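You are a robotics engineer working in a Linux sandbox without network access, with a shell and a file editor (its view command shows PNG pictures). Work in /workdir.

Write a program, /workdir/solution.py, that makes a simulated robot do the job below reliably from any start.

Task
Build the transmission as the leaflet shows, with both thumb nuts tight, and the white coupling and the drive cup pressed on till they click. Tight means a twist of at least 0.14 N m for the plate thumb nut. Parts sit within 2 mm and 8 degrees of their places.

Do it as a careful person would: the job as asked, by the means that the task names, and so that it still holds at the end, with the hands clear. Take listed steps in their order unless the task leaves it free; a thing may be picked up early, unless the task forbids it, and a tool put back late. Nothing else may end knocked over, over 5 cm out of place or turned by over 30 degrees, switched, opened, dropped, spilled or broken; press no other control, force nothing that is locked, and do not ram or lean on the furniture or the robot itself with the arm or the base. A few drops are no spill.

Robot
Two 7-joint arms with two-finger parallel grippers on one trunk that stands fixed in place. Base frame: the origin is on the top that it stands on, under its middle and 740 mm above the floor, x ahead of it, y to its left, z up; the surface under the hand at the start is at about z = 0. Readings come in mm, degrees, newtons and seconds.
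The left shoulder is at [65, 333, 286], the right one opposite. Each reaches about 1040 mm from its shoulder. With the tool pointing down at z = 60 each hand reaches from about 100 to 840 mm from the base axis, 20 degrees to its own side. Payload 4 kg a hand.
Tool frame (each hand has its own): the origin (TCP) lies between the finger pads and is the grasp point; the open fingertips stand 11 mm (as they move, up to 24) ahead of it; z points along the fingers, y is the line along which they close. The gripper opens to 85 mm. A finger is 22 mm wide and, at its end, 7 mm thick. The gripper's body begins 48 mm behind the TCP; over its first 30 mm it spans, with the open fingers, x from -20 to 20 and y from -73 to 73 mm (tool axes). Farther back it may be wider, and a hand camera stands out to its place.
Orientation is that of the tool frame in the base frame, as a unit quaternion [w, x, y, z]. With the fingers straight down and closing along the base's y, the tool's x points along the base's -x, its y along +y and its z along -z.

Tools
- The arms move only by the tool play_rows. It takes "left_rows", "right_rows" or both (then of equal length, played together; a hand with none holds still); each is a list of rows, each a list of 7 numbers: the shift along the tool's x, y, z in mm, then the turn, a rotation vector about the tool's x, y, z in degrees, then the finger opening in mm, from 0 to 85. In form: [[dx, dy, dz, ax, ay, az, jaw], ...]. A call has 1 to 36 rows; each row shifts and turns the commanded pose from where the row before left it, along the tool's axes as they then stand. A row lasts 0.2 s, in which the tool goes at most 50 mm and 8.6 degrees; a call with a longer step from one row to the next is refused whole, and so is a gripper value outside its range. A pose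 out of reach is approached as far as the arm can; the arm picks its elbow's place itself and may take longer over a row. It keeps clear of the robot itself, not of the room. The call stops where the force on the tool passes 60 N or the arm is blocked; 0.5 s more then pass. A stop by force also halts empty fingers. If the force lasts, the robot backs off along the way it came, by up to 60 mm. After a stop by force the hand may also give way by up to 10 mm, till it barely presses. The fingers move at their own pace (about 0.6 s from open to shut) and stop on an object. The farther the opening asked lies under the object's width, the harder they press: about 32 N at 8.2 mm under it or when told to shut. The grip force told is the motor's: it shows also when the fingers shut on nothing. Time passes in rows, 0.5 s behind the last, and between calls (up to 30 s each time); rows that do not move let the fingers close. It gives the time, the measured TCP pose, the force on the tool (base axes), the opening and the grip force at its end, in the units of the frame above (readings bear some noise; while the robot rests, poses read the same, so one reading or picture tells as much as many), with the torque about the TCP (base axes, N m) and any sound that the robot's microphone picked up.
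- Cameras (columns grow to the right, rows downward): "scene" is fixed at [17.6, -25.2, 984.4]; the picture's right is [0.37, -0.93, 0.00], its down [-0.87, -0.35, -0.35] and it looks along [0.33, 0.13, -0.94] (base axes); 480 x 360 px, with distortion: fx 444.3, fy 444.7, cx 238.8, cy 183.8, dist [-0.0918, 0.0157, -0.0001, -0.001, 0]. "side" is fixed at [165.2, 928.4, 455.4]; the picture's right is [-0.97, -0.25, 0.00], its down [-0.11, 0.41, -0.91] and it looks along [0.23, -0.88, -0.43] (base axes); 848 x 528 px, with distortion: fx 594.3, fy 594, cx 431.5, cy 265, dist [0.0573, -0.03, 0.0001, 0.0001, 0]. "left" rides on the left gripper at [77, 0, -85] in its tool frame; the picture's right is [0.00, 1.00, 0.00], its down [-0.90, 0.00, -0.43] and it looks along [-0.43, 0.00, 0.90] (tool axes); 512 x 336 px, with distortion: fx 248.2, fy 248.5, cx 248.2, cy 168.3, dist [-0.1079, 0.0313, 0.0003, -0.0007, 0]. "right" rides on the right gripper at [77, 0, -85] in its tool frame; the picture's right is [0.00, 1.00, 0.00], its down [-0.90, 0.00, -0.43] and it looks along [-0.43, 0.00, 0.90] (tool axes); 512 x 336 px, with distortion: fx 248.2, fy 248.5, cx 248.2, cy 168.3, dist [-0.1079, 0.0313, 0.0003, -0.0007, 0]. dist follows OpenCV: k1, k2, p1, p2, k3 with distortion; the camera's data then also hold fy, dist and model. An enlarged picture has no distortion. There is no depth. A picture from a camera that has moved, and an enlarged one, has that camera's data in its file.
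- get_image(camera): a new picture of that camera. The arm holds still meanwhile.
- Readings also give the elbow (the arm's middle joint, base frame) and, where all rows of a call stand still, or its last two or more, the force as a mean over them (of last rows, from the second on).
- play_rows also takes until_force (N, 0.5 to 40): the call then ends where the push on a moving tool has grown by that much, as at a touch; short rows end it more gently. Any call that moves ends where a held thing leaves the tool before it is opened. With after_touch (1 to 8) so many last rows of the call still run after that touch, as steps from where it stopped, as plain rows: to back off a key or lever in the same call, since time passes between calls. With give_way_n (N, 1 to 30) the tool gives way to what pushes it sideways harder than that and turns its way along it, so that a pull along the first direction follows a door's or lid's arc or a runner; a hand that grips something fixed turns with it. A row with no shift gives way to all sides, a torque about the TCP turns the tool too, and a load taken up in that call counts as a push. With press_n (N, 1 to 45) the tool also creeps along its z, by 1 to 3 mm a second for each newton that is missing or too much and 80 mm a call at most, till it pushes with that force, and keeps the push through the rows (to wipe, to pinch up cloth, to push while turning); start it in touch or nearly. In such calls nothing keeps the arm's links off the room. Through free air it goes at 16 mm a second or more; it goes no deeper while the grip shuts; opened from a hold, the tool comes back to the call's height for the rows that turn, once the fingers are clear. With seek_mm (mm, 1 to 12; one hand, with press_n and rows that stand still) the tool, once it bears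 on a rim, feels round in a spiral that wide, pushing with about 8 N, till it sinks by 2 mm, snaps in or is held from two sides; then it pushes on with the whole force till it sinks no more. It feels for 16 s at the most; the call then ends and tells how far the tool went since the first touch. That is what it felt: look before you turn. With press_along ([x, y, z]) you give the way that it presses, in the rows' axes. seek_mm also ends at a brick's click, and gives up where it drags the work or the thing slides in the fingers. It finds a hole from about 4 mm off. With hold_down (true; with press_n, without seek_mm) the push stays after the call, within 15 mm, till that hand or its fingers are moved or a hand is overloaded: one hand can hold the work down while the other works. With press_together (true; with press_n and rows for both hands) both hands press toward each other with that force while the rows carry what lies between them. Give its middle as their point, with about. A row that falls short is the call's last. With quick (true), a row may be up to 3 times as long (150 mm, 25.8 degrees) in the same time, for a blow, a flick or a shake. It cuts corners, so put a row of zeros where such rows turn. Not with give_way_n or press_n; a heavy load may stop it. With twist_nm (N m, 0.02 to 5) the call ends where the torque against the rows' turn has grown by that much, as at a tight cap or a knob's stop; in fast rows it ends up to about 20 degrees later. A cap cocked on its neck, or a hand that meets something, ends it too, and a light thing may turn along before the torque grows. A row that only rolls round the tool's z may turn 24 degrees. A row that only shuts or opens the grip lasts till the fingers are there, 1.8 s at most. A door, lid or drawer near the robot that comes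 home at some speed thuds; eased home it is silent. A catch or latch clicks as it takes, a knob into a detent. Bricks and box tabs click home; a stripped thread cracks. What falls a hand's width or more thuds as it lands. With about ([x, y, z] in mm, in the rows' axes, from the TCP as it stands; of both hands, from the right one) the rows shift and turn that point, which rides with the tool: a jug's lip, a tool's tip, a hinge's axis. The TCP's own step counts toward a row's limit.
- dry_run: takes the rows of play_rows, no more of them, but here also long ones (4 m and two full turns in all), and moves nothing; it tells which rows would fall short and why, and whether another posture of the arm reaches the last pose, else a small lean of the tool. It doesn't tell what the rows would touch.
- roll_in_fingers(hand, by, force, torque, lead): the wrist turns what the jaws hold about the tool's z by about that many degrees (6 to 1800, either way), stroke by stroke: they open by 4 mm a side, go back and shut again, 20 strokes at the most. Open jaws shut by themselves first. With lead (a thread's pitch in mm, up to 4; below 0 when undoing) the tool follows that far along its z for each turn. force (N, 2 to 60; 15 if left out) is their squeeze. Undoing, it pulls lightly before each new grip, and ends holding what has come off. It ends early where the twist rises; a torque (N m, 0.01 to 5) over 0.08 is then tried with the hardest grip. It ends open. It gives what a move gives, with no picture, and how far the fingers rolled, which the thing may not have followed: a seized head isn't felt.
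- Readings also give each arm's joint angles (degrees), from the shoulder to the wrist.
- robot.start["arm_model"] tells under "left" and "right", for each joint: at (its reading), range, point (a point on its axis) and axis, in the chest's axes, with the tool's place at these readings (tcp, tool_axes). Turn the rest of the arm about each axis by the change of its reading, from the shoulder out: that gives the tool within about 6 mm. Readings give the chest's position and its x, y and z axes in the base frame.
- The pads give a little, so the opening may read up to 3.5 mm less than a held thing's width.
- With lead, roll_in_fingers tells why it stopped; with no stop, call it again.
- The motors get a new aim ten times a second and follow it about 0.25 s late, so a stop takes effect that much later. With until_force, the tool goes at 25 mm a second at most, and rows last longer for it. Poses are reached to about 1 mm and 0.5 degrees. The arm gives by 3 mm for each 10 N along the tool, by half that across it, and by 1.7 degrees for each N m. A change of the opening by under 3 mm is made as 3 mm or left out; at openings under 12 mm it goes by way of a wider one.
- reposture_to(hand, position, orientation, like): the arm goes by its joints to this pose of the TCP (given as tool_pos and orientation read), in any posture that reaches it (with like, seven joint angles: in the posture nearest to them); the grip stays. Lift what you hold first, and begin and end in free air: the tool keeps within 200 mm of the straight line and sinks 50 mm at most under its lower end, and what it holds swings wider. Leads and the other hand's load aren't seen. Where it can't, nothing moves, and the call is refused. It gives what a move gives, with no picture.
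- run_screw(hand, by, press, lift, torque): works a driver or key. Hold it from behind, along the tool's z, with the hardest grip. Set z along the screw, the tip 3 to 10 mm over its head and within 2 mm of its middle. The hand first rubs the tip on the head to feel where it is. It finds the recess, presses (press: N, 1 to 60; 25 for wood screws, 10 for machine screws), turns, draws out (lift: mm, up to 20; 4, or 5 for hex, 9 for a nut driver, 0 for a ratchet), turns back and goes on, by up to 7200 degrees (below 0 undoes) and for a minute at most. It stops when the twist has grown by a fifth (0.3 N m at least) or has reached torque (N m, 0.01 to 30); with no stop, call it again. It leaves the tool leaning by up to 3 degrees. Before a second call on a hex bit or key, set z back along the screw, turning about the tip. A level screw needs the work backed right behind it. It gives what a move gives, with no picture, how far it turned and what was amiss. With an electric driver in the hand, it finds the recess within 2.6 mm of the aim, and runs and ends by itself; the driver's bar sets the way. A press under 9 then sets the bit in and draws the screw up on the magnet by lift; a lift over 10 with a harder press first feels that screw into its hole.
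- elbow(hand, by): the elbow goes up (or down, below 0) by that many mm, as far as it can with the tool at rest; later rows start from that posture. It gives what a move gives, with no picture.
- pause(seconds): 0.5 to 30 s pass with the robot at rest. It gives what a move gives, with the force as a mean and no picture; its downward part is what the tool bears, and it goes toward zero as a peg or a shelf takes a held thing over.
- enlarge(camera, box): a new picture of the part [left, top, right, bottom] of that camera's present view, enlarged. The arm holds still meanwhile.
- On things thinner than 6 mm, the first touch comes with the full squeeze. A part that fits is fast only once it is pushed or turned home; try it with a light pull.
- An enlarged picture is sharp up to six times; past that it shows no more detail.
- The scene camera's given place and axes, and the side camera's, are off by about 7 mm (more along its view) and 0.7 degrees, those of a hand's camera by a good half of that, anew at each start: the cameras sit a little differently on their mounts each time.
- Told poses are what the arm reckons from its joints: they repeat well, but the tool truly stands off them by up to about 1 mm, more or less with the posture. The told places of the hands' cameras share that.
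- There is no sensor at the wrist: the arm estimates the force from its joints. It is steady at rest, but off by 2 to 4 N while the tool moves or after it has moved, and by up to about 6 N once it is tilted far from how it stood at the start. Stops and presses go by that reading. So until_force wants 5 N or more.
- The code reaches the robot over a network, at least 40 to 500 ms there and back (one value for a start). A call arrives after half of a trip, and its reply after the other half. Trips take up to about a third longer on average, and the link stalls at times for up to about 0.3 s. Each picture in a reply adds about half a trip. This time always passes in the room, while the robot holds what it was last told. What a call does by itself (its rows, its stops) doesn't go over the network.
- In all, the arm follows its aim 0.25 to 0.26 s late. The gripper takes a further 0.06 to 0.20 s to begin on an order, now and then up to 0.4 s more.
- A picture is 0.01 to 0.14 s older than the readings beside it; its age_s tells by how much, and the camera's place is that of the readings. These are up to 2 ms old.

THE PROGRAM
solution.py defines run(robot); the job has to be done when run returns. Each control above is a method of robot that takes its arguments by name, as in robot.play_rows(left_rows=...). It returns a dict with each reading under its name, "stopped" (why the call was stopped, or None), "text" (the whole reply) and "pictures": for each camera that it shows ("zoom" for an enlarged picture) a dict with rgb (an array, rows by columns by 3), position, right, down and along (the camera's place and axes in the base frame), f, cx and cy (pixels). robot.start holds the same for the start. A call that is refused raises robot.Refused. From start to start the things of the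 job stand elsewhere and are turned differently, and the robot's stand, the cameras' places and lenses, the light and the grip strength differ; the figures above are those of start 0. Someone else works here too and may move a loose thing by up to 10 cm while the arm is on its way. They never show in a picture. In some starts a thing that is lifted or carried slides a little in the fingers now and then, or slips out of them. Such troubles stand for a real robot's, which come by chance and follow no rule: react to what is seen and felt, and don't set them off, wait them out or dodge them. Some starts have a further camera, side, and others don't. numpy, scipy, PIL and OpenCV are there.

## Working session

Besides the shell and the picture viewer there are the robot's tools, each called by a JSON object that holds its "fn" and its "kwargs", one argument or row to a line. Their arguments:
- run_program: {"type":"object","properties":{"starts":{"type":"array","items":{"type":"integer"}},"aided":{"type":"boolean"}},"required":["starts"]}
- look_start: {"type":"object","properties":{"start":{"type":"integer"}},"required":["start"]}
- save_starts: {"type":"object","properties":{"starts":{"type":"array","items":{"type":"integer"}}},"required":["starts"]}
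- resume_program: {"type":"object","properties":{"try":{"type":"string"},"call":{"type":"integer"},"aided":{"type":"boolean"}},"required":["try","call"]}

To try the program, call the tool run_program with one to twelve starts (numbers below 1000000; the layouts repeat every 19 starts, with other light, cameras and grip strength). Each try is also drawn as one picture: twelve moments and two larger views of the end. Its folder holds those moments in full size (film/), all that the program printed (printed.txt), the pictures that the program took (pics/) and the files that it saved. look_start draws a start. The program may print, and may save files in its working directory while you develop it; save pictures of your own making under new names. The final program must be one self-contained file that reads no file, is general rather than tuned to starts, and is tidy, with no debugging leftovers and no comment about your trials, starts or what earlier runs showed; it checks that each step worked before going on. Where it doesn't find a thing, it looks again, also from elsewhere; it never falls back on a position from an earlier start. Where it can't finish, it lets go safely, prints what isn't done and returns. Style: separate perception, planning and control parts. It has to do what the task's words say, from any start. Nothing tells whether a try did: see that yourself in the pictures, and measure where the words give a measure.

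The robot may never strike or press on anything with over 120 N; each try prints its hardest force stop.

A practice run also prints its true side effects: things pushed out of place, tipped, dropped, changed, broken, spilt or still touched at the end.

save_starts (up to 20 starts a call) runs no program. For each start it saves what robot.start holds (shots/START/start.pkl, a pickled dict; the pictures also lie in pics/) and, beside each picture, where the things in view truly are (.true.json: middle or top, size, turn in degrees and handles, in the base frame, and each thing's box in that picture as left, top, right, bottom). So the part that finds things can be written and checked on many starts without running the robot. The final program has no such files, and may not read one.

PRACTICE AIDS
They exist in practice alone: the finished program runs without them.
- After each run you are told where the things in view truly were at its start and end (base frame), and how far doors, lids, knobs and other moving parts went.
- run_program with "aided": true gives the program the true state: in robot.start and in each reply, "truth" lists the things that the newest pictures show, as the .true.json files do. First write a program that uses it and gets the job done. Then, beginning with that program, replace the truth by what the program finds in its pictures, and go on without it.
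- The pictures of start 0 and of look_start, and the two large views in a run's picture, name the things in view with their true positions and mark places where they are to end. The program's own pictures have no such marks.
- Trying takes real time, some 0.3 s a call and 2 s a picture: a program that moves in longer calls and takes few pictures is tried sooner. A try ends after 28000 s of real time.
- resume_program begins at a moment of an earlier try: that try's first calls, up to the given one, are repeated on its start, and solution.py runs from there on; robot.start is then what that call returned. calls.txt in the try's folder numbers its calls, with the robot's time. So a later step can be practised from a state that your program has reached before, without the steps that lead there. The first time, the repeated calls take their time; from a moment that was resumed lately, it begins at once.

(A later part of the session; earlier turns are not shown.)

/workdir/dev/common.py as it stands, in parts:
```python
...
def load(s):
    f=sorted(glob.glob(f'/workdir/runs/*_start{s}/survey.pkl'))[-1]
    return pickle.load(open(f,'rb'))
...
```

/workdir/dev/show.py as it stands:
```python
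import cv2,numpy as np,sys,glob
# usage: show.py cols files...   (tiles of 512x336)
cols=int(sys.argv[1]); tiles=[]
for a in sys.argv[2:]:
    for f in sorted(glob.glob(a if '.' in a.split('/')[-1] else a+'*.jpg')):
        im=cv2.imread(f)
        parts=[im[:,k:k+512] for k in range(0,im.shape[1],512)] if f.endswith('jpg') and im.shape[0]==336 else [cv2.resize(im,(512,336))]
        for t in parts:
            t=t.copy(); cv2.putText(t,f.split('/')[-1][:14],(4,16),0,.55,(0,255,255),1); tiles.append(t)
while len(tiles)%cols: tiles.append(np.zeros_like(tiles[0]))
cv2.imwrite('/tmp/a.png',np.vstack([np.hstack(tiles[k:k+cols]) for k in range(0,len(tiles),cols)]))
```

View /tmp/a.png

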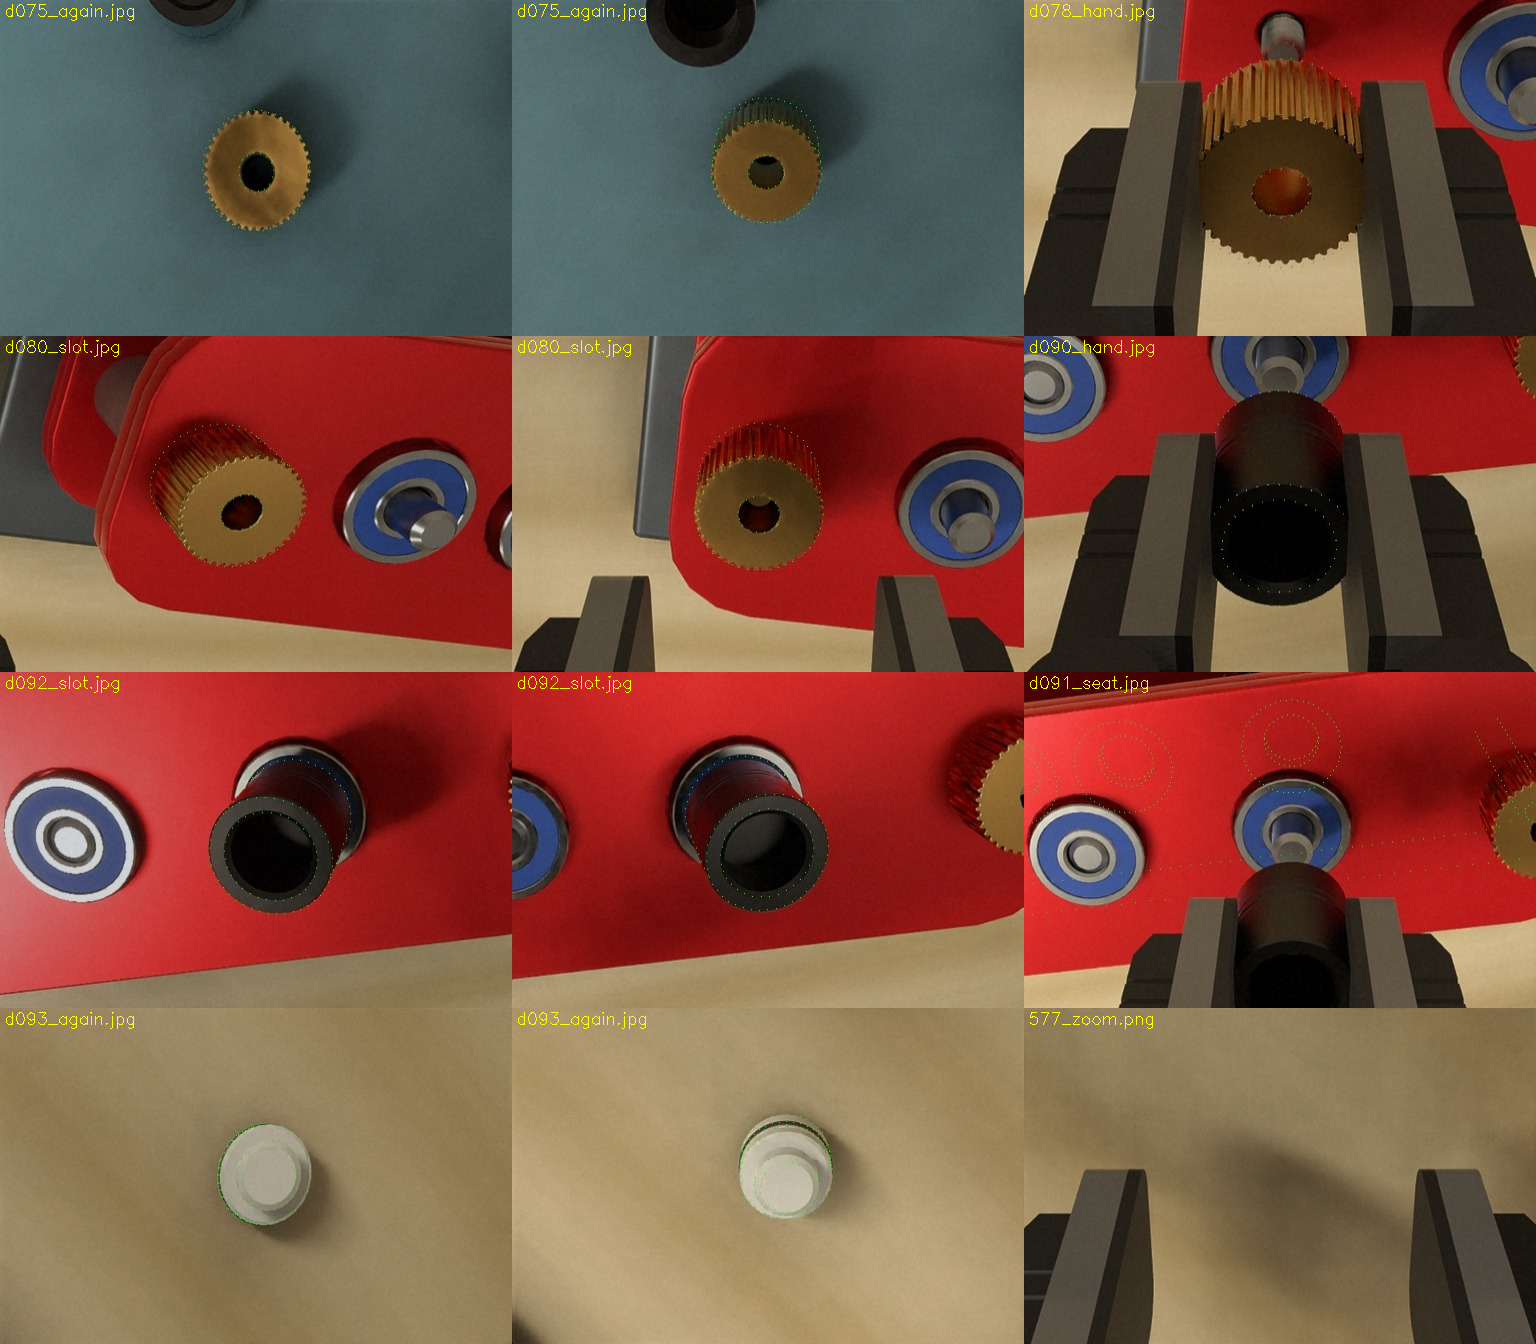

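```bash
cd /workdir/runs; f(){ grep -v '^\(left\|right\|chest\|t:\)' $1/printed.txt | cut -c1-170; }; for s in 0 21 25; do echo == $s; f 014_start$s | grep  "PLAN\| hand \|over\|cal\|slot" | sed 's/truth.*//' | awk '/PLAN/{printf "\n%s\n",$0;next} / hand /{sub(/.*change/,"");printf " H%s",$0;next} /over/{printf " O%.1f %s %s %s",$2,$3,$4,$5;next} /slot/{sub(/.*off/,"");printf " S%s",$0;next} {print}'; done; grep -n "left the tool" -B3 014_start0/log.txt 014_start21/log.txt | cut -c1-250
```

```text
== 0
[59 t86]   cal d001 6 [337.21  81.88   0.  ] lean 0.0 hd -87.4 [ 0.44  0.41  6.41  0.15 -0.09  0.21] mount [ 76.88  -0.04 -84.29] bias [ 0.96 -0.43 -0.  ]
[72 t127]   cal d002 6 [335.42  81.32   0.  ] lean 0.0 hd -87.3 [ 1.3  -3.16 -5.88 -0.09  0.19  0.38] mount [ 76.79  -0.05 -84.93] bias [-0.26 -0.9  -0.05]

[72 t127] PLAN lower motor bearing 4.9s right from [295.36 318.36  17.8 ] lean 0 tilt 0 w 22 open 38 cost 2.3 
 H [ 0.66  0.07 -0.21] [ 0.02 -0.31 -0.  ] s0.95 H [ 0.07  0.   -0.11] [0.03 0.   0.  ] s0.92 O1.6 [0.26 0.36]  S [ 0.21  0.42 -0.72] lean 1.0 s0.94 
[102 t197] PLAN lower idler bearing 1.0s right from [243.18 318.49  17.72] lean 0 tilt 0 w 22 open 38 cost 0.8 
 H [0.34 0.08 1.43] [-0.    0.16 -0.  ] s0.91 H [-0.16 -0.01  0.19] [ 0.02 -0.1   0.  ] s0.90 O0.5 [0.27 0.59]  S [-0.29  0.13  0.25] lean 0.6 s0.94 
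[131 t229] PLAN lower axle bearing 1.1s right from [295.33 262.22  17.67] lean 0 tilt 0 w 22 open 38 cost 0.8 
 H [-0.1   0.07  0.12] [-0.15 -0.16  0.  ] s0.89 H [ 0.02  0.   -0.07] [-0.11 -0.11 -0.  ] s0.88 O1.2 [-0.41 -0.1 ] S [ 0.04 -0.55  0.01] lean 0.7 s0.93 
[160 t261] PLAN small gear 6.7s left from [529.33 351.29  27.98] lean 0 tilt -5 w 7.5 open 23.5 cost 5.0 
 H [ 0.66  0.41 -0.41] [-0.1   0.06  0.02] s0.47 H [-0.12 -0.02 -0.37] [-0.02 -0.52  0.  ] s0.40 O0.4 [ 0.31 -0.4 S [0.46 0.56 0.27] lean 0.2 s0.60 
[191 t309] PLAN idler gear 3.5s left from [176.97 468.49  24.01] lean 0 tilt -22 w 7.5 open 23.5 cost 5.1 
 H [ 0.43  0.23 -1.03] [ 0.06 -0.46 -0.05] s0.52 H [ 0.07 -0.09 -0.34] [ 0.03 -0.3  -0.02] s0.43 O1.3 [ 0.36 -0.46] S [-0.72  0.5  -0.01] lean 0.3 s0.48 
[220 t349] PLAN large gear 0.8s left from [375.35 226.24  35.38] lean 0 tilt 0 w 7.5 open 23.5 cost 0.0 
 H [ 0.23  0.38 -0.27] [-0.1  -0.18  0.  ] s0.47 H [ 0.61 -0.27 -0.29] [0.18 0.45 0.  ] s0.42 O-0.3 [ 0.16 -0.42] S [-0.28 -0.35  0.05] lean 0.3 s0.49 
[249 t383] PLAN sleeve at the motor end 0.7s right from [204.52 226.55  22.7 ] lean 0 tilt 0 w 15.5 open 31.5 cost 1.5 
 H [ 0.23  0.12 -0.73] [-0.16  0.18 -0.  ] s0.77 H [ 0.15  0.05 -0.19] [-0.11  0.05 -0.  ] s0.77 O0.3 [0.08 0.67]  S [-0.05  0.19  0.01] lean 0.1 s0.82 
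[279 t423] PLAN sleeve at the axle end 8.5s right from [104.48 227.74  15.81] lean 0 tilt -15 w 15.5 open 31.5 cost 4.6 
 H [ 0.16 -0.05 -0.49] [ 0.03 -0.09 -0.01] s0.74 H [ 0.12  0.01 -0.15] [ 0.   -0.13 -0.  ] s0.79 O43.9 [0. 0.12]  O0.6    S [ 0.23 -0.1   0.16] lean 0.4 s0.81 
[311 t480] PLAN upper plate 0.1s right from [ 399.24 -151.43   18.74] lean 0 tilt 0 w 56 open 72 cost 0.8 
 H [ 0.43 -0.02  0.59] [-0.15 -0.25  0.08] s0.84 H [-0.04  0.01 -0.04] [-0.14  0.04 -0.03] s0.87 O-0.4 [0.1 0.42]  S [-0.16 -0.01 -0.36] lean 0.5 s0.83 
[340 t520] PLAN upper motor bearing 1.2s right from [243.3  262.25  17.62] lean 0 tilt 0 w 22 open 38 cost 0.8 
 H [0.37 0.09 0.11] [-0.   -0.13  0.  ] s0.92Traceback (most recent call last):
 S    self.step(slot) S    return _step(self, slot) O0.0 self.crew.look(arm, self.hover(plan.place), face)== 21
[58 t79]   cal d001 6 [282.41  22.32  -0.  ] lean 0.0 hd -99.4 [ 3.71 -3.58 -6.46 -0.17 -0.15  0.31] mount [ 76.96  -0.05 -84.2 ] bias [-0.57 -0.95 -0.  ]
[71 t118]   cal d002 6 [282.61  24.54  -0.  ] lean 0.0 hd -98.9 [-4.7   5.09 -0.81 -0.37  0.19 -0.71] mount [ 77.56  -0.03 -84.54] bias [-0.72  0.51  0.  ]

[71 t118] PLAN lower motor bearing 1.2s right from [193.45 213.26  17.62] lean 0 tilt 0 w 22 open 38 cost 2.3 
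 H [0.19 0.27 0.19] [ 0.01  0.03 -0.  ] s0.88 H [-0.07 -0.03  0.02] [ 0.   -0.24 -0.  ] s0.90 O1.2 [-0.09 -0.08]  S [-0.17 -0.2   0.17] lean 1.2 s0.67 
[101 t184] PLAN lower idler bearing 1.5s right from [243.37 269.39  17.47] lean 0 tilt 0 w 22 open 38 cost 0.8 
 H [ 0.09  0.17 -0.29] [ 0.   -0.07  0.  ] s0.88 H [ 0.07  0.03 -0.18] [ 0.   -0.28  0.  ] s0.91 O2.2 [ 0.34 -0.36] S [0.61 0.56 1.28] lean 0.9 s0.89 
[130 t215] PLAN lower axle bearing 1.5s right from [244.53 325.6   17.5 ] lean 0 tilt 0 w 22 open 38 cost 0.8 
 H [0.42 0.11 0.45] [-0.17 -0.54 -0.  ] s0.84Traceback (most recent call last):
 S    self.step(slot) S    return _step(self, slot)== 25
[58 t78]   cal d001 6 [318.48  43.44   0.  ] lean 0.0 hd -82.2 [ 1.39  0.57 -2.04  0.04  0.13  0.03] mount [ 76.88  -0.04 -84.22] bias [ 1.3  -0.4  -0.03]
[71 t116]   cal d002 6 [314.62  42.98  -0.  ] lean 0.0 hd -81.7 [-2.34  0.82 -4.37 -0.6   0.3   0.08] mount [ 76.93   0.01 -84.86] bias [-0.23 -1.14  0.01]

[71 t116] PLAN lower motor bearing 4.1s right from [241.34 323.66  18.  ] lean 0 tilt 0 w 22 open 38 cost 2.3 
 H [-0.61 -0.15 -0.27] [-0.07  0.26  0.  ] s0.94 H [-0.13  0.05  0.12] [-0.04 -0.2   0.  ] s0.93 O3.6 [0.15 0.2 ] O4.0    S [-1.01 -0.17  0.55] lean 0.4 s0.71 
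[102 t195] PLAN lower idler bearing 1.7s right from [293.39 323.51  18.06] lean 0 tilt 0 w 22 open 38 cost 1.0 
 H [-0.02 -0.1   0.05] [-0.14  0.41 -0.  ] s0.92 H [-0.03  0.03 -0.  ] [-0.12 -0.12  0.  ] s0.88 O4.2 [0.18 0.04]  O4.5    S [ 0.78  0.4  -0.66] lean 1.8 s0.82 
[132 t244] PLAN lower axle bearing 1.9s right from [293.71 212.05  18.08] lean 0 tilt 0 w 22 open 38 cost 0.8 
 H [-0.6   0.02 -0.17] [ 0.14 -0.37 -0.  ] s0.87 H [ 0.03 -0.01 -0.06] [ 0.15 -0.18  0.  ] s0.87 O3.1 [ 0.25 -0.43] O3.4    S [ 0.44 -0.13 -0.35] lean 2.5 s0.84 
[162 t290] PLAN small gear 3.8s right from [ 95.93 211.25  28.67] lean 0 tilt -10 w 7.5 open 23.5 cost 3.2 
 H [ 0.65  0.05 -0.35] [-0.15 -0.29  0.05] s0.53 H [-0.05  0.04 -0.26] [-0.05 -0.37  0.02] s0.51 O1.8 [ 0.09 -0.4 O0.5    S [-0.01  1.02 -0.05] lean 0.4 s0.60 
[193 t347] PLAN idler gear 0.7s left from [517.86 327.72  24.03] lean 0 tilt 0 w 7.5 open 23.5 cost 1.9 
 H [ 0.94 -0.25  0.18] [-0.16  0.39 -0.  ] s0.40 H [ 0.19  0.05 -0.44] [-0.18 -0.45  0.  ] s0.40 O-0.6 [-0.1 -0.01]  S [-0.04 -0.87  0.  ] lean 0.3 s0.52 
[223 t387] PLAN large gear 1.1s left from [189.44   2.55  28.1 ] lean 0 tilt 0 w 7.5 open 23.5 cost 0.0 
 H [ 0.94 -0.51 -1.12] [ 0.    0.14 -0.  ] s0.50 H [ 0.2  -0.02 -0.4 ] [-0.   -0.13  0.  ] s0.47 O0.5 [ 0.57 -0.63] S [ 0.94 -0.14 -0.92] lean 0.4 s0.45 
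[252 t416] PLAN sleeve at the motor end 1.5s left from [380.61 343.54  22.57] lean 0 tilt 0 w 15.5 open 31.5 cost 1.6 
 H [ 0.2  -0.49  0.72] [ 0.08 -0.07  0.  ] s0.79 H [-0.05 -0.01 -0.02] [-0.01 -0.14 -0.  ] s0.76 O1.1 [ 0.57 -0.2 S [0.59 0.68 1.14] lean 0.5 s0.75 
[281 t450] PLAN sleeve at the axle end 1.0s left from [225.49  98.58  15.74] lean 0 tilt 0 w 15.5 open 31.5 cost 1.7 
 H [ 0.47 -0.42  0.42] [-0.02 -0.02  0.  ] s0.79 H [ 0.04 -0.   -0.02] [-0.01  0.06  0.  ] s0.77 O0.4 [0.48 0.25]  S [ 0.72  0.31 -0.53] lean 0.5 s0.70 
[310 t482] PLAN upper plate 0.1s left from [ 401.53 -200.34   17.93] lean 0 tilt 0 w 56 open 72 cost 0.3 
 H [ 0.45 -0.69  0.68] [-0.04  0.12 -0.04] s0.83 H [ 0.03 -0.02 -0.11] [-0.01  0.08 -0.07] s0.83 O-0.4 [-0.08 -0.03]  S [ 1.23  0.62 -0.6 ] lean 0.4 s0.72 
[339 t512] PLAN upper motor bearing 2.9s right from [293.55 267.61  18.41] lean 0 tilt 0 w 22 open 38 cost 2.4 
 H [-0.47 -0.05  0.33] [-0.07  0.37  0.  ] s0.88 H [-0.09  0.05  0.09] [-0.07 -0.1   0.  ] s0.92 O17.2 [0.69 0.86]  O4.4    S [ 0.68 -1.49 -1.96] lean 2.5 s0.68 
[370 t570] PLAN upper idler bearing 0.9s right from [241.64 267.76  17.94] lean 0 tilt 0 w 22 open 38 cost 0.9 
 H [-0.51 -0.07 -1.01] [-0.01  0.19 -0.  ] s0.79 H [ 0.12  0.04 -0.24] [-0.05 -0.3   0.  ] s0.91 O5.1 [0.1 0.75]  O5.0    S [ 0.4  -0.23  0.37] lean 1.8 s0.84 
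[400 t615] PLAN upper axle bearing 1.2s right from [241.83 211.93  18.17] lean 0 tilt 0 w 22 open 38 cost 0.8 
 H [-0.73 -0.04 -0.16] [-0.08 -0.04  0.  ] s0.86 H [ 0.04  0.05 -0.05] [-0.12 -0.05  0.  ] s0.90 O3.3 [ 0.1 -0.09] O3.5    S [ 1.55  0.2  -0.21] lean 2.3 s0.79 
[430 t652] PLAN thumb nut at the motor end 1.3s left from [138.53 -71.96   6.89] lean 0 tilt 0 w 20 open 36 cost 1.8 
 H [-1.1  -0.27  0.84] [-0.01 -0.35  0.  ] s0.42 H [-0.67 -0.06  0.85] [ 0.  -2.2  0. ] s0.54 O3.6 [-0.38 -0.08]  O1.7    O-0.2    O-0.6    S [-0.22 -0.18  0.91] lean 0.5 s0.65 
[463 t844] PLAN thumb nut at the axle end 10.8s right from [ 522.95 -203.81    6.63] lean 0 tilt -22 w 20 open 36 cost 6.8 RELAY
 H [-1.19 -0.1  -1.05] [ 0.01  0.12 -0.  ] s0.57Traceback (most recent call last):
 S    self.step(slot) S    return _step(self, slot) S    face = apply(scene.base, grid(span(80, 20), span(28, 14), (LOWER_TOP, slot.mouth)))014_start0/log.txt-214-351 t533.0 play_rows right [ -0.01  -0.01 -12.    -0.    -0.     0.  ] 13.0 {} -> [244.  262.5  52.2] F[-0.4 -1.9  0.3] M[0.27 0.04 0.01] w21.3 {}
014_start0/log.txt-215-352 t534.7 play_rows right [ -0.13  -0.06 -73.88   0.    -0.     0.  ] 13.0 {} -> [245.1 263.1 127.1] F[ 0.2  0.9 -1.2] M[-0.25  0.02 -0.09] w21.3 {}
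014_start0/log.txt-216-354 t537.9 play_rows right [-220.77  154.15    0.51   -0.32    0.06   15.13] 13.0 {} -> [429.5  66.3 126.7] F[ 0.   0.1 -1.1] M[-0.06  0.1  -0.06] w21.3 {}
014_start0/log.txt:217:356 t540.2 play_rows right [   0.09 -190.51   -0.86   -0.02   -0.07    0.03] 13.0 {} -> [238.8  66.7 126. ] F[ 0.1 -0.6  0.2] M[0.1  0.04 0.03] w13.3 {'stopped': 'stopped in row 7 (right hand): the held thing left the tool; the
--
014_start21/log.txt-75-142 t230.4 play_rows right [  0.02   0.04 -74.01   0.    -0.    -0.  ] 13.0 {} -> [246.3 324.5 127. ] F[ 0.4 -0.3  2.2] M[0.11 0.07 0.03] w21.3 {}
014_start21/log.txt-76-144 t234.7 reposture_to right   {} -> [342.8 -42.6 127.4] F[-0.5 -0.4  2. ] M[ 0.17 -0.03  0.07] w21.3 {}
014_start21/log.txt-77-146 t236.0 play_rows right [  0.16 -75.16   0.13  -0.04   0.09   0.05] 13.0 {} -> [277.4  -4.8 126.1] F[0.1 0.9 2.1] M[-0.14  0.01  0.07] w21.3 {}
014_start21/log.txt:78:148 t237.4 play_rows right [-0.06  0.43  0.61  0.06  0.56  0.03] 13.0 {} -> [277.9  -4.3 126. ] F[-0.4  1.   1.2] M[-0.16 -0.1   0.11] w13.3 {'stopped': 'stopped in row 1 (right hand): the held thing left the tool; the commande
```

```bash
cd /workdir/runs/; python3 /workdir/dev/show.py 3 014_start25/d081 014_start25/d082 014_start0/film/$(ls 014_start0/film | tail -1) 014_start21/film/$(ls 014_start21/film | tail -1) 014_start25/film/$(ls 014_start25/film | tail -1); ls 014_start0/film; grep -n "scene" 014_start25/printed.txt
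```

```text
00_0s.png
01_23s.png
02_48s.png
03_71s.png
04_112s.png
05_170s.png
06_215s.png
07_255s.png
08_319s.png
09_375s.png
10_466s.png
11_540s.png
3:[71 t116]   scene -568.0 636.0 646.0 [('upper plate', [402.0, -200.0, 18.0], 0, 0.72), ('bearing', [241.0, 324.0, 18.0], 0, 0.74), ('bearing', [293.0, 324.0, 18.0], 0, 0.72), ('bearing', [294.0, 212.0, 18.0], 0, 0.71), ('bearing', [294.0, 268.0, 18.0], 0, 0.71), ('bearing', [242.0, 268.0, 18.0], 0, 0.68), ('bearing', [242.0, 212.0, 18.0], 0, 0.67), ('sleeve', [381.0, 344.0, 23.0], 0, 0.62), ('drive cup', [322.0, -235.0, 17.0], 0, 0.51), ('thumb nut', [139.0, -72.0, 7.0], 0, 0.46), ('thumb nut', [523.0, -204.0, 7.0], 0, 0.46), ('sleeve', [225.0, 99.0, 16.0], 0, 0.42), ('small gear', [96.0, 211.0, 29.0], 0, 0.38), ('idler gear', [518.0, 328.0, 24.0], 0, 0.38), ('large gear', [189.0, 3.0, 28.0], 0, 0.3), ('coupling', [416.0, -34.0, 7.0], 0, 0.22)]
387:    face = apply(scene.base, grid(span(80, 20), span(28, 14), (LOWER_TOP, slot.mouth)))
```

View /tmp/a.png

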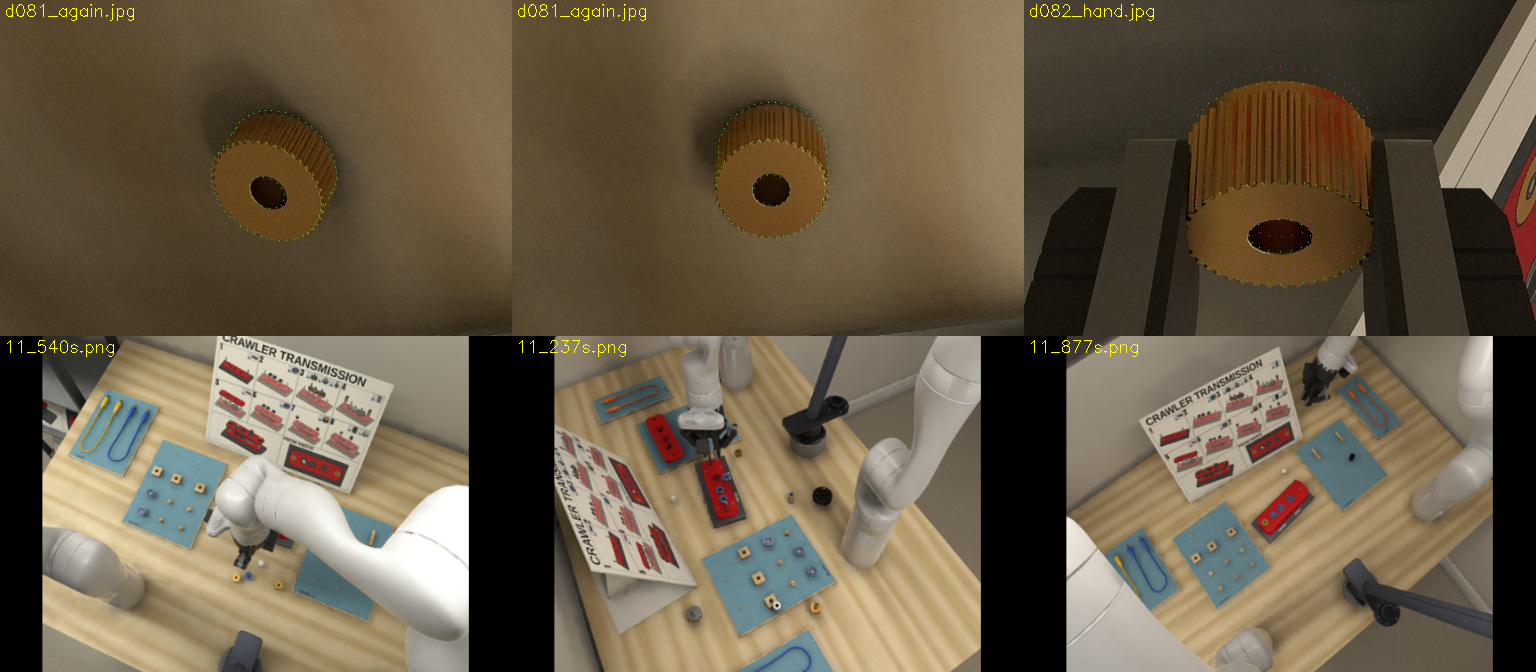

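```bash
cd /workdir/runs/014_start25; grep -v '^\(left\|right\|chest\|t:\)' printed.txt | cut -c1-190 | sed -n '4,34p;92,118p'; grep "until_force\|press_n" log.txt | sed -n '1,9p' | cut -c1-330; cat /workdir/shots/0/pics/000_scene.true.json | python3 -c "
import json,sys
d=json.load(sys.stdin)
for t in (d if isinstance(d,list) else d.get('things',d)): print(t)" | cut -c1-400 | tail -8
```

```text
[71 t116] PLAN lower motor bearing 4.1s right from [241.34 323.66  18.  ] lean 0 tilt 0 w 22 open 38 cost 2.3 
[77 t161]   again bearing d003 0.1s [246.47 325.59  14.35] lean 0.0 hd 0.0 moved [ 5.13  1.93 -0.14] s0.62 truth[sealed bearing d[ 2.47  0.59 -0.15] tilt0]
[85 t169]   hand d004 0.1s foot [-0.82 -0.15 26.12] change [-0.61 -0.15 -0.27] [-0.07  0.26  0.  ] s0.94
[89 t174]   base d005 0.1s [318.16  42.87  -0.18] lean 0.1 hd -82.1 moved [ 3.54 -0.11 -0.18]
[89 t174]   seat  [312.82  81.47  19.89] lean 0.1 hd -82.1 vs base [-0.    0.    0.01]
[93 t177]   hand d006 0.1s foot [-0.95 -0.1  26.24] change [-0.13  0.05  0.12] [-0.04 -0.2   0.  ] s0.93
[93 t177]   seat d007 [312.85  81.47  19.85] lean 0.1 hd -82.1 vs base [ 0.03 -0.   -0.04]
   over 3.584001507370928 [0.15 0.2 ]
the right tool went since the first touch: [0.5, -2.2, 0.4]
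stopped in row 3 (right hand): it sank and bears again, or is held from two sides; the commanded pose is now the measured one
   over 3.9717832441334977
[102 t195]   slot d008 0.1s off [-1.01 -0.17  0.55] lean 0.4 s0.71 truth[sealed bearing d[ 2.52  0.47 -0.06] tilt0]
[102 t195] PLAN lower idler bearing 1.7s right from [293.39 323.51  18.06] lean 0 tilt 0 w 22 open 38 cost 1.0 
[107 t202]   again bearing d009 0.1s [299.   325.45  15.05] lean 0.0 hd 0.0 moved [5.61 1.94 0.5 ] s0.71 truth[sealed bearing d[3.   0.45 0.55] tilt0]
[115 t210]   hand d010 0.1s foot [ 0.11 -0.1  26.63] change [-0.02 -0.1   0.05] [-0.14  0.41 -0.  ] s0.92
[119 t216]   base d011 0.2s [318.26  43.38  -1.58] lean 0.1 hd -82.1 moved [ 0.11  0.51 -1.4 ]
[119 t216]   seat  [316.73  54.29  18.45] lean 0.1 hd -82.1 vs base [0.   0.04 0.01]
[123 t219]   hand d012 0.1s foot [ 0.09 -0.07 26.63] change [-0.03  0.03 -0.  ] [-0.12 -0.12  0.  ] s0.88
[123 t219]   seat d013 [316.78  54.34  18.52] lean 0.1 hd -82.1 vs base [0.05 0.08 0.09]
   over 4.217136881908189 [0.18 0.04]
the right tool went since the first touch: [0.8, -1.7, 0.2]
   over 4.5249959370023625
[132 t244]   slot d014 0.1s off [ 0.78  0.4  -0.66] lean 1.8 s0.82 truth[sealed bearing d[ 3.24 -0.35 -2.73] tilt0]
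[132 t244] PLAN lower axle bearing 1.9s right from [293.71 212.05  18.08] lean 0 tilt 0 w 22 open 38 cost 0.8 
[137 t250]   again bearing d015 0.1s [299.67 213.33  14.05] lean 0.0 hd 0.0 moved [ 5.96  1.28 -0.53] s0.61 truth[sealed bearing d[ 3.67  0.33 -0.45] tilt0]
[145 t258]   hand d016 0.1s foot [-1.06  0.02 26.96] change [-0.6   0.02 -0.17] [ 0.14 -0.37 -0.  ] s0.87
[149 t262]   base d017 0.3s [318.73  43.22  -0.51] lean 0.1 hd -82.2 moved [ 0.47 -0.16  1.07]
[149 t262]   seat  [322.63  14.43  19.47] lean 0.1 hd -82.2 vs base [-0.   -0.04  0.  ]
[153 t264]   hand d018 0.1s foot [-1.03  0.01 26.9 ] change [ 0.03 -0.01 -0.06] [ 0.15 -0.18  0.  ] s0.87
[153 t264]   seat d019 [322.6   14.42  19.48] lean 0.1 hd -82.2 vs base [-0.03 -0.05  0.02]
   over 3.0841266381064862 [ 0.25 -0.43]
   over -0.3944018007988319 [-0.08 -0.03]
[339 t512]   slot d056 0.3s off [ 1.23  0.62 -0.6 ] lean 0.4 s0.72 truth[upper plate d[-0.64 -0.86 -0.61] tilt0]
[339 t512] PLAN upper motor bearing 2.9s right from [293.55 267.61  18.41] lean 0 tilt 0 w 22 open 38 cost 2.4 
[345 t530]   again bearing d057 0.1s [299.03 269.37  14.57] lean 0.0 hd 0.0 moved [ 5.48  1.76 -0.34] s0.72 truth[sealed bearing d[3.03 0.37 0.07] tilt0]
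[353 t538]   hand d058 0.1s foot [-0.59 -0.05 27.21] change [-0.47 -0.05  0.33] [-0.07  0.37  0.  ] s0.88
[357 t542]   base d059 0.1s [319.77  40.54  -1.89] lean 0.5 hd -82.4 moved [ 4.82 -2.55 -1.88]
[357 t542]   seat  [314.23  79.41  56.81] lean 0.5 hd -82.4 vs base [ 0.   -0.14 -0.04]
[361 t544]   hand d060 0.1s foot [-0.68  0.01 27.3 ] change [-0.09  0.05  0.09] [-0.07 -0.1   0.  ] s0.92
[361 t544]   seat d061 [314.27  79.44  56.78] lean 0.5 hd -82.5 vs base [ 0.04 -0.11 -0.06]
   over 17.21000411000483 [0.69 0.86]
the right tool went since the first touch: [-2.4, -0.3, -0.1]
   over 4.397373806135093
[370 t570]   slot d062 0.1s off [ 0.68 -1.49 -1.96] lean 2.5 s0.68 truth[sealed bearing d[ 1.76 -3.21 -4.63] tilt0]
[370 t570] PLAN upper idler bearing 0.9s right from [241.64 267.76  17.94] lean 0 tilt 0 w 22 open 38 cost 0.9 
[375 t574]   again bearing d063 0.1s [246.81 269.14  13.6 ] lean 0.0 hd -0.0 moved [ 5.17  1.38 -0.84] s0.82 truth[sealed bearing d[ 2.81  0.15 -0.9 ] tilt0]
[383 t582]   hand d064 0.1s foot [-0.42 -0.07 25.44] change [-0.51 -0.07 -1.01] [-0.01  0.19 -0.  ] s0.79
[387 t587]   base d065 0.2s [318.51  42.58  -0.91] lean 0.3 hd -82.3 moved [-1.26  2.04  0.98]
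[387 t587]   seat  [316.71  53.53  58.09] lean 0.3 hd -82.3 vs base [-0.01  0.    0.02]
[391 t589]   hand d066 0.1s foot [-0.3  -0.03 25.2 ] change [ 0.12  0.04 -0.24] [-0.05 -0.3   0.  ] s0.91
[391 t589]   seat d067 [316.71  53.52  58.12] lean 0.3 hd -82.3 vs base [-0.01  0.    0.05]
   over 5.067586808936078 [0.1  0.75]
the right tool went since the first touch: [0.0, -3.3, 0.0]
   over 4.967349019152543
[400 t615]   slot d068 0.1s off [ 0.4  -0.23  0.37] lean 1.8 s0.84 truth[sealed bearing d[ 2.48 -0.82 -1.06] tilt0] truth[upper plate d[0.48 9.18 2.94] tilt0]
[400 t615] PLAN upper axle bearing 1.2s right from [241.83 211.93  18.17] lean 0 tilt 0 w 22 open 38 cost 0.8 
[405 t620]   again bearing d069 0.1s [247.38 213.28  14.67] lean 0.0 hd -0.0 moved [ 5.54  1.34 -0.  ] s0.64 truth[sealed bearing d[3.38 0.28 0.17] tilt0]
[413 t628]   hand d070 0.1s foot [-0.66 -0.04 27.02] change [-0.73 -0.04 -0.16] [-0.08 -0.04  0.  ] s0.86
81 t164.8 play_rows right [ 0.12  0.02  8.95 -0.    0.07 -0.03] 38.0 {'until_force': 6.0} -> [245.  325.7  41.3] F[ 0.7 -0.6 -0.9] M[ 0.01 -0.03 -0.03] w38.4 {}
95 t179.9 play_rows right [ 0.05  0.04 13.96 -0.03  0.03 -0.02] 13.0 {'until_force': 6.0} -> [312.3  82.9  49.7] F[ 0.8 -0.2  0.4] M[-0.08  0.13  0.2 ] w21.1 {'stopped': "stopped in row 7 (right hand): the force on the tool changed by as much as was asked; the commanded pose now lies on the row's line, as far along as the tool g
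96 t189.8 play_rows right [0. 0. 0. 0. 0. 0.] 13.0 {'press_n': 8, 'seek_mm': 3} -> [312.9  80.8  50.1] F[-1.   0.6  0.8] M[-0.07 -0.22 -0.02] w21.1 {'stopped': 'stopped in row 3 (right hand): it sank and bears again, or is held from two sides; the commanded pose is now the measured one', 'the right tool went since the first touc
111 t205.5 play_rows right [-0.02 -0.63  9.13 -0.03  0.07 -0.05] 38.0 {'until_force': 6.0} -> [296.9 325.8  41.7] F[ 1.   0.5 -0.3] M[-0.08  0.07  0.14] w38.4 {}
125 t221.6 play_rows right [ 0.24  0.12 14.    0.02 -0.02 -0.06] 13.0 {'until_force': 6.0} -> [315.7  54.7  49.4] F[ 0.4 -0.8  1. ] M[-0.03 -0.03  0.17] w21.1 {'stopped': "stopped in row 6 (right hand): the force on the tool changed by as much as was asked; the commanded pose now lies on the row's line, as far along as the tool 
126 t238.8 play_rows right [0. 0. 0. 0. 0. 0.] 13.0 {'press_n': 8, 'seek_mm': 3} -> [316.5  53.   49.7] F[-1.2  3.4  5.6] M[-0.18 -0.05  0.16] w21.1 {'the right tool went since the first touch': [0.8, -1.7, 0.2]}
141 t253.3 play_rows right [-0.06 -0.14  9.01  0.02  0.04 -0.03] 38.0 {'until_force': 6.0} -> [298.5 214.1  41.1] F[0.5 0.  0.9] M[-0.11 -0.03  0.07] w38.4 {}
155 t267.0 play_rows right [-0.15 -0.22 13.95 -0.04  0.02 -0.02] 13.0 {'until_force': 6.0} -> [321.7  15.3  49.5] F[ 0.1 -0.4  0.8] M[-0.01 -0.09  0.01] w22.1 {'stopped': "stopped in row 6 (right hand): the force on the tool changed by as much as was asked; the commanded pose now lies on the row's line, as far along as the tool 
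156 t284.1 play_rows right [0. 0. 0. 0. 0. 0.] 13.0 {'press_n': 8, 'seek_mm': 3} -> [322.3  14.7  49.8] F[-2.1  3.7  6. ] M[-0.28 -0.04 -0.12] w22.1 {'the right tool went since the first touch': [0.7, -0.7, 0.4]}
{'name': 'idler gear', 'centre': [178.0, 469.0, 24.0], 'size': [31.0, 31.0, 48.0], 'yaw': 87.0, 'tilt': 0, 'foot_top_z': [0.0, 48.0]}
{'name': 'large gear', 'centre': [376.0, 227.0, 35.0], 'size': [47.0, 47.0, 56.0], 'yaw': -164.0, 'tilt': 0, 'foot_top_z': [7.0, 63.0], 'box': [181, 148, 204, 169]}
{'name': 'pillar sleeve', 'centre': [205.0, 227.0, 23.0], 'size': [16.0, 15.0, 31.0], 'yaw': 164.0, 'tilt': 0, 'foot_top_z': [7.0, 38.0], 'box': [157, 221, 167, 231]}
{'name': 'pillar sleeve', 'centre': [105.0, 228.0, 16.0], 'size': [16.0, 15.0, 31.0], 'yaw': 18.0, 'tilt': 0, 'foot_top_z': [0.0, 31.0], 'box': [138, 263, 148, 273]}
{'name': 'upper plate', 'centre': [398.0, -151.0, 19.0], 'size': [176.0, 56.0, 8.0], 'yaw': -90.0, 'tilt': 0, 'foot_top_z': [15.0, 23.0], 'box': [312, 185, 390, 232]}
{'name': 'plate thumb nut', 'centre': [205.0, -18.0, 7.0], 'size': [20.0, 20.0, 13.0], 'yaw': 27.0, 'tilt': 0, 'foot_top_z': [0.0, 13.0], 'box': [261, 263, 270, 272]}
{'name': 'plate thumb nut', 'centre': [184.0, 85.0, 7.0], 'size': [20.0, 20.0, 13.0], 'yaw': -22.0, 'tilt': 0, 'foot_top_z': [0.0, 13.0], 'box': [213, 254, 223, 264]}
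{'name': 'motor coupling', 'centre': [242.0, 47.0, 8.0], 'size': [16.0, 16.0, 15.0], 'yaw': 118.0, 'tilt': 0, 'foot_top_z': [0.0, 15.0], 'box': [241, 237, 247, 246]}
```

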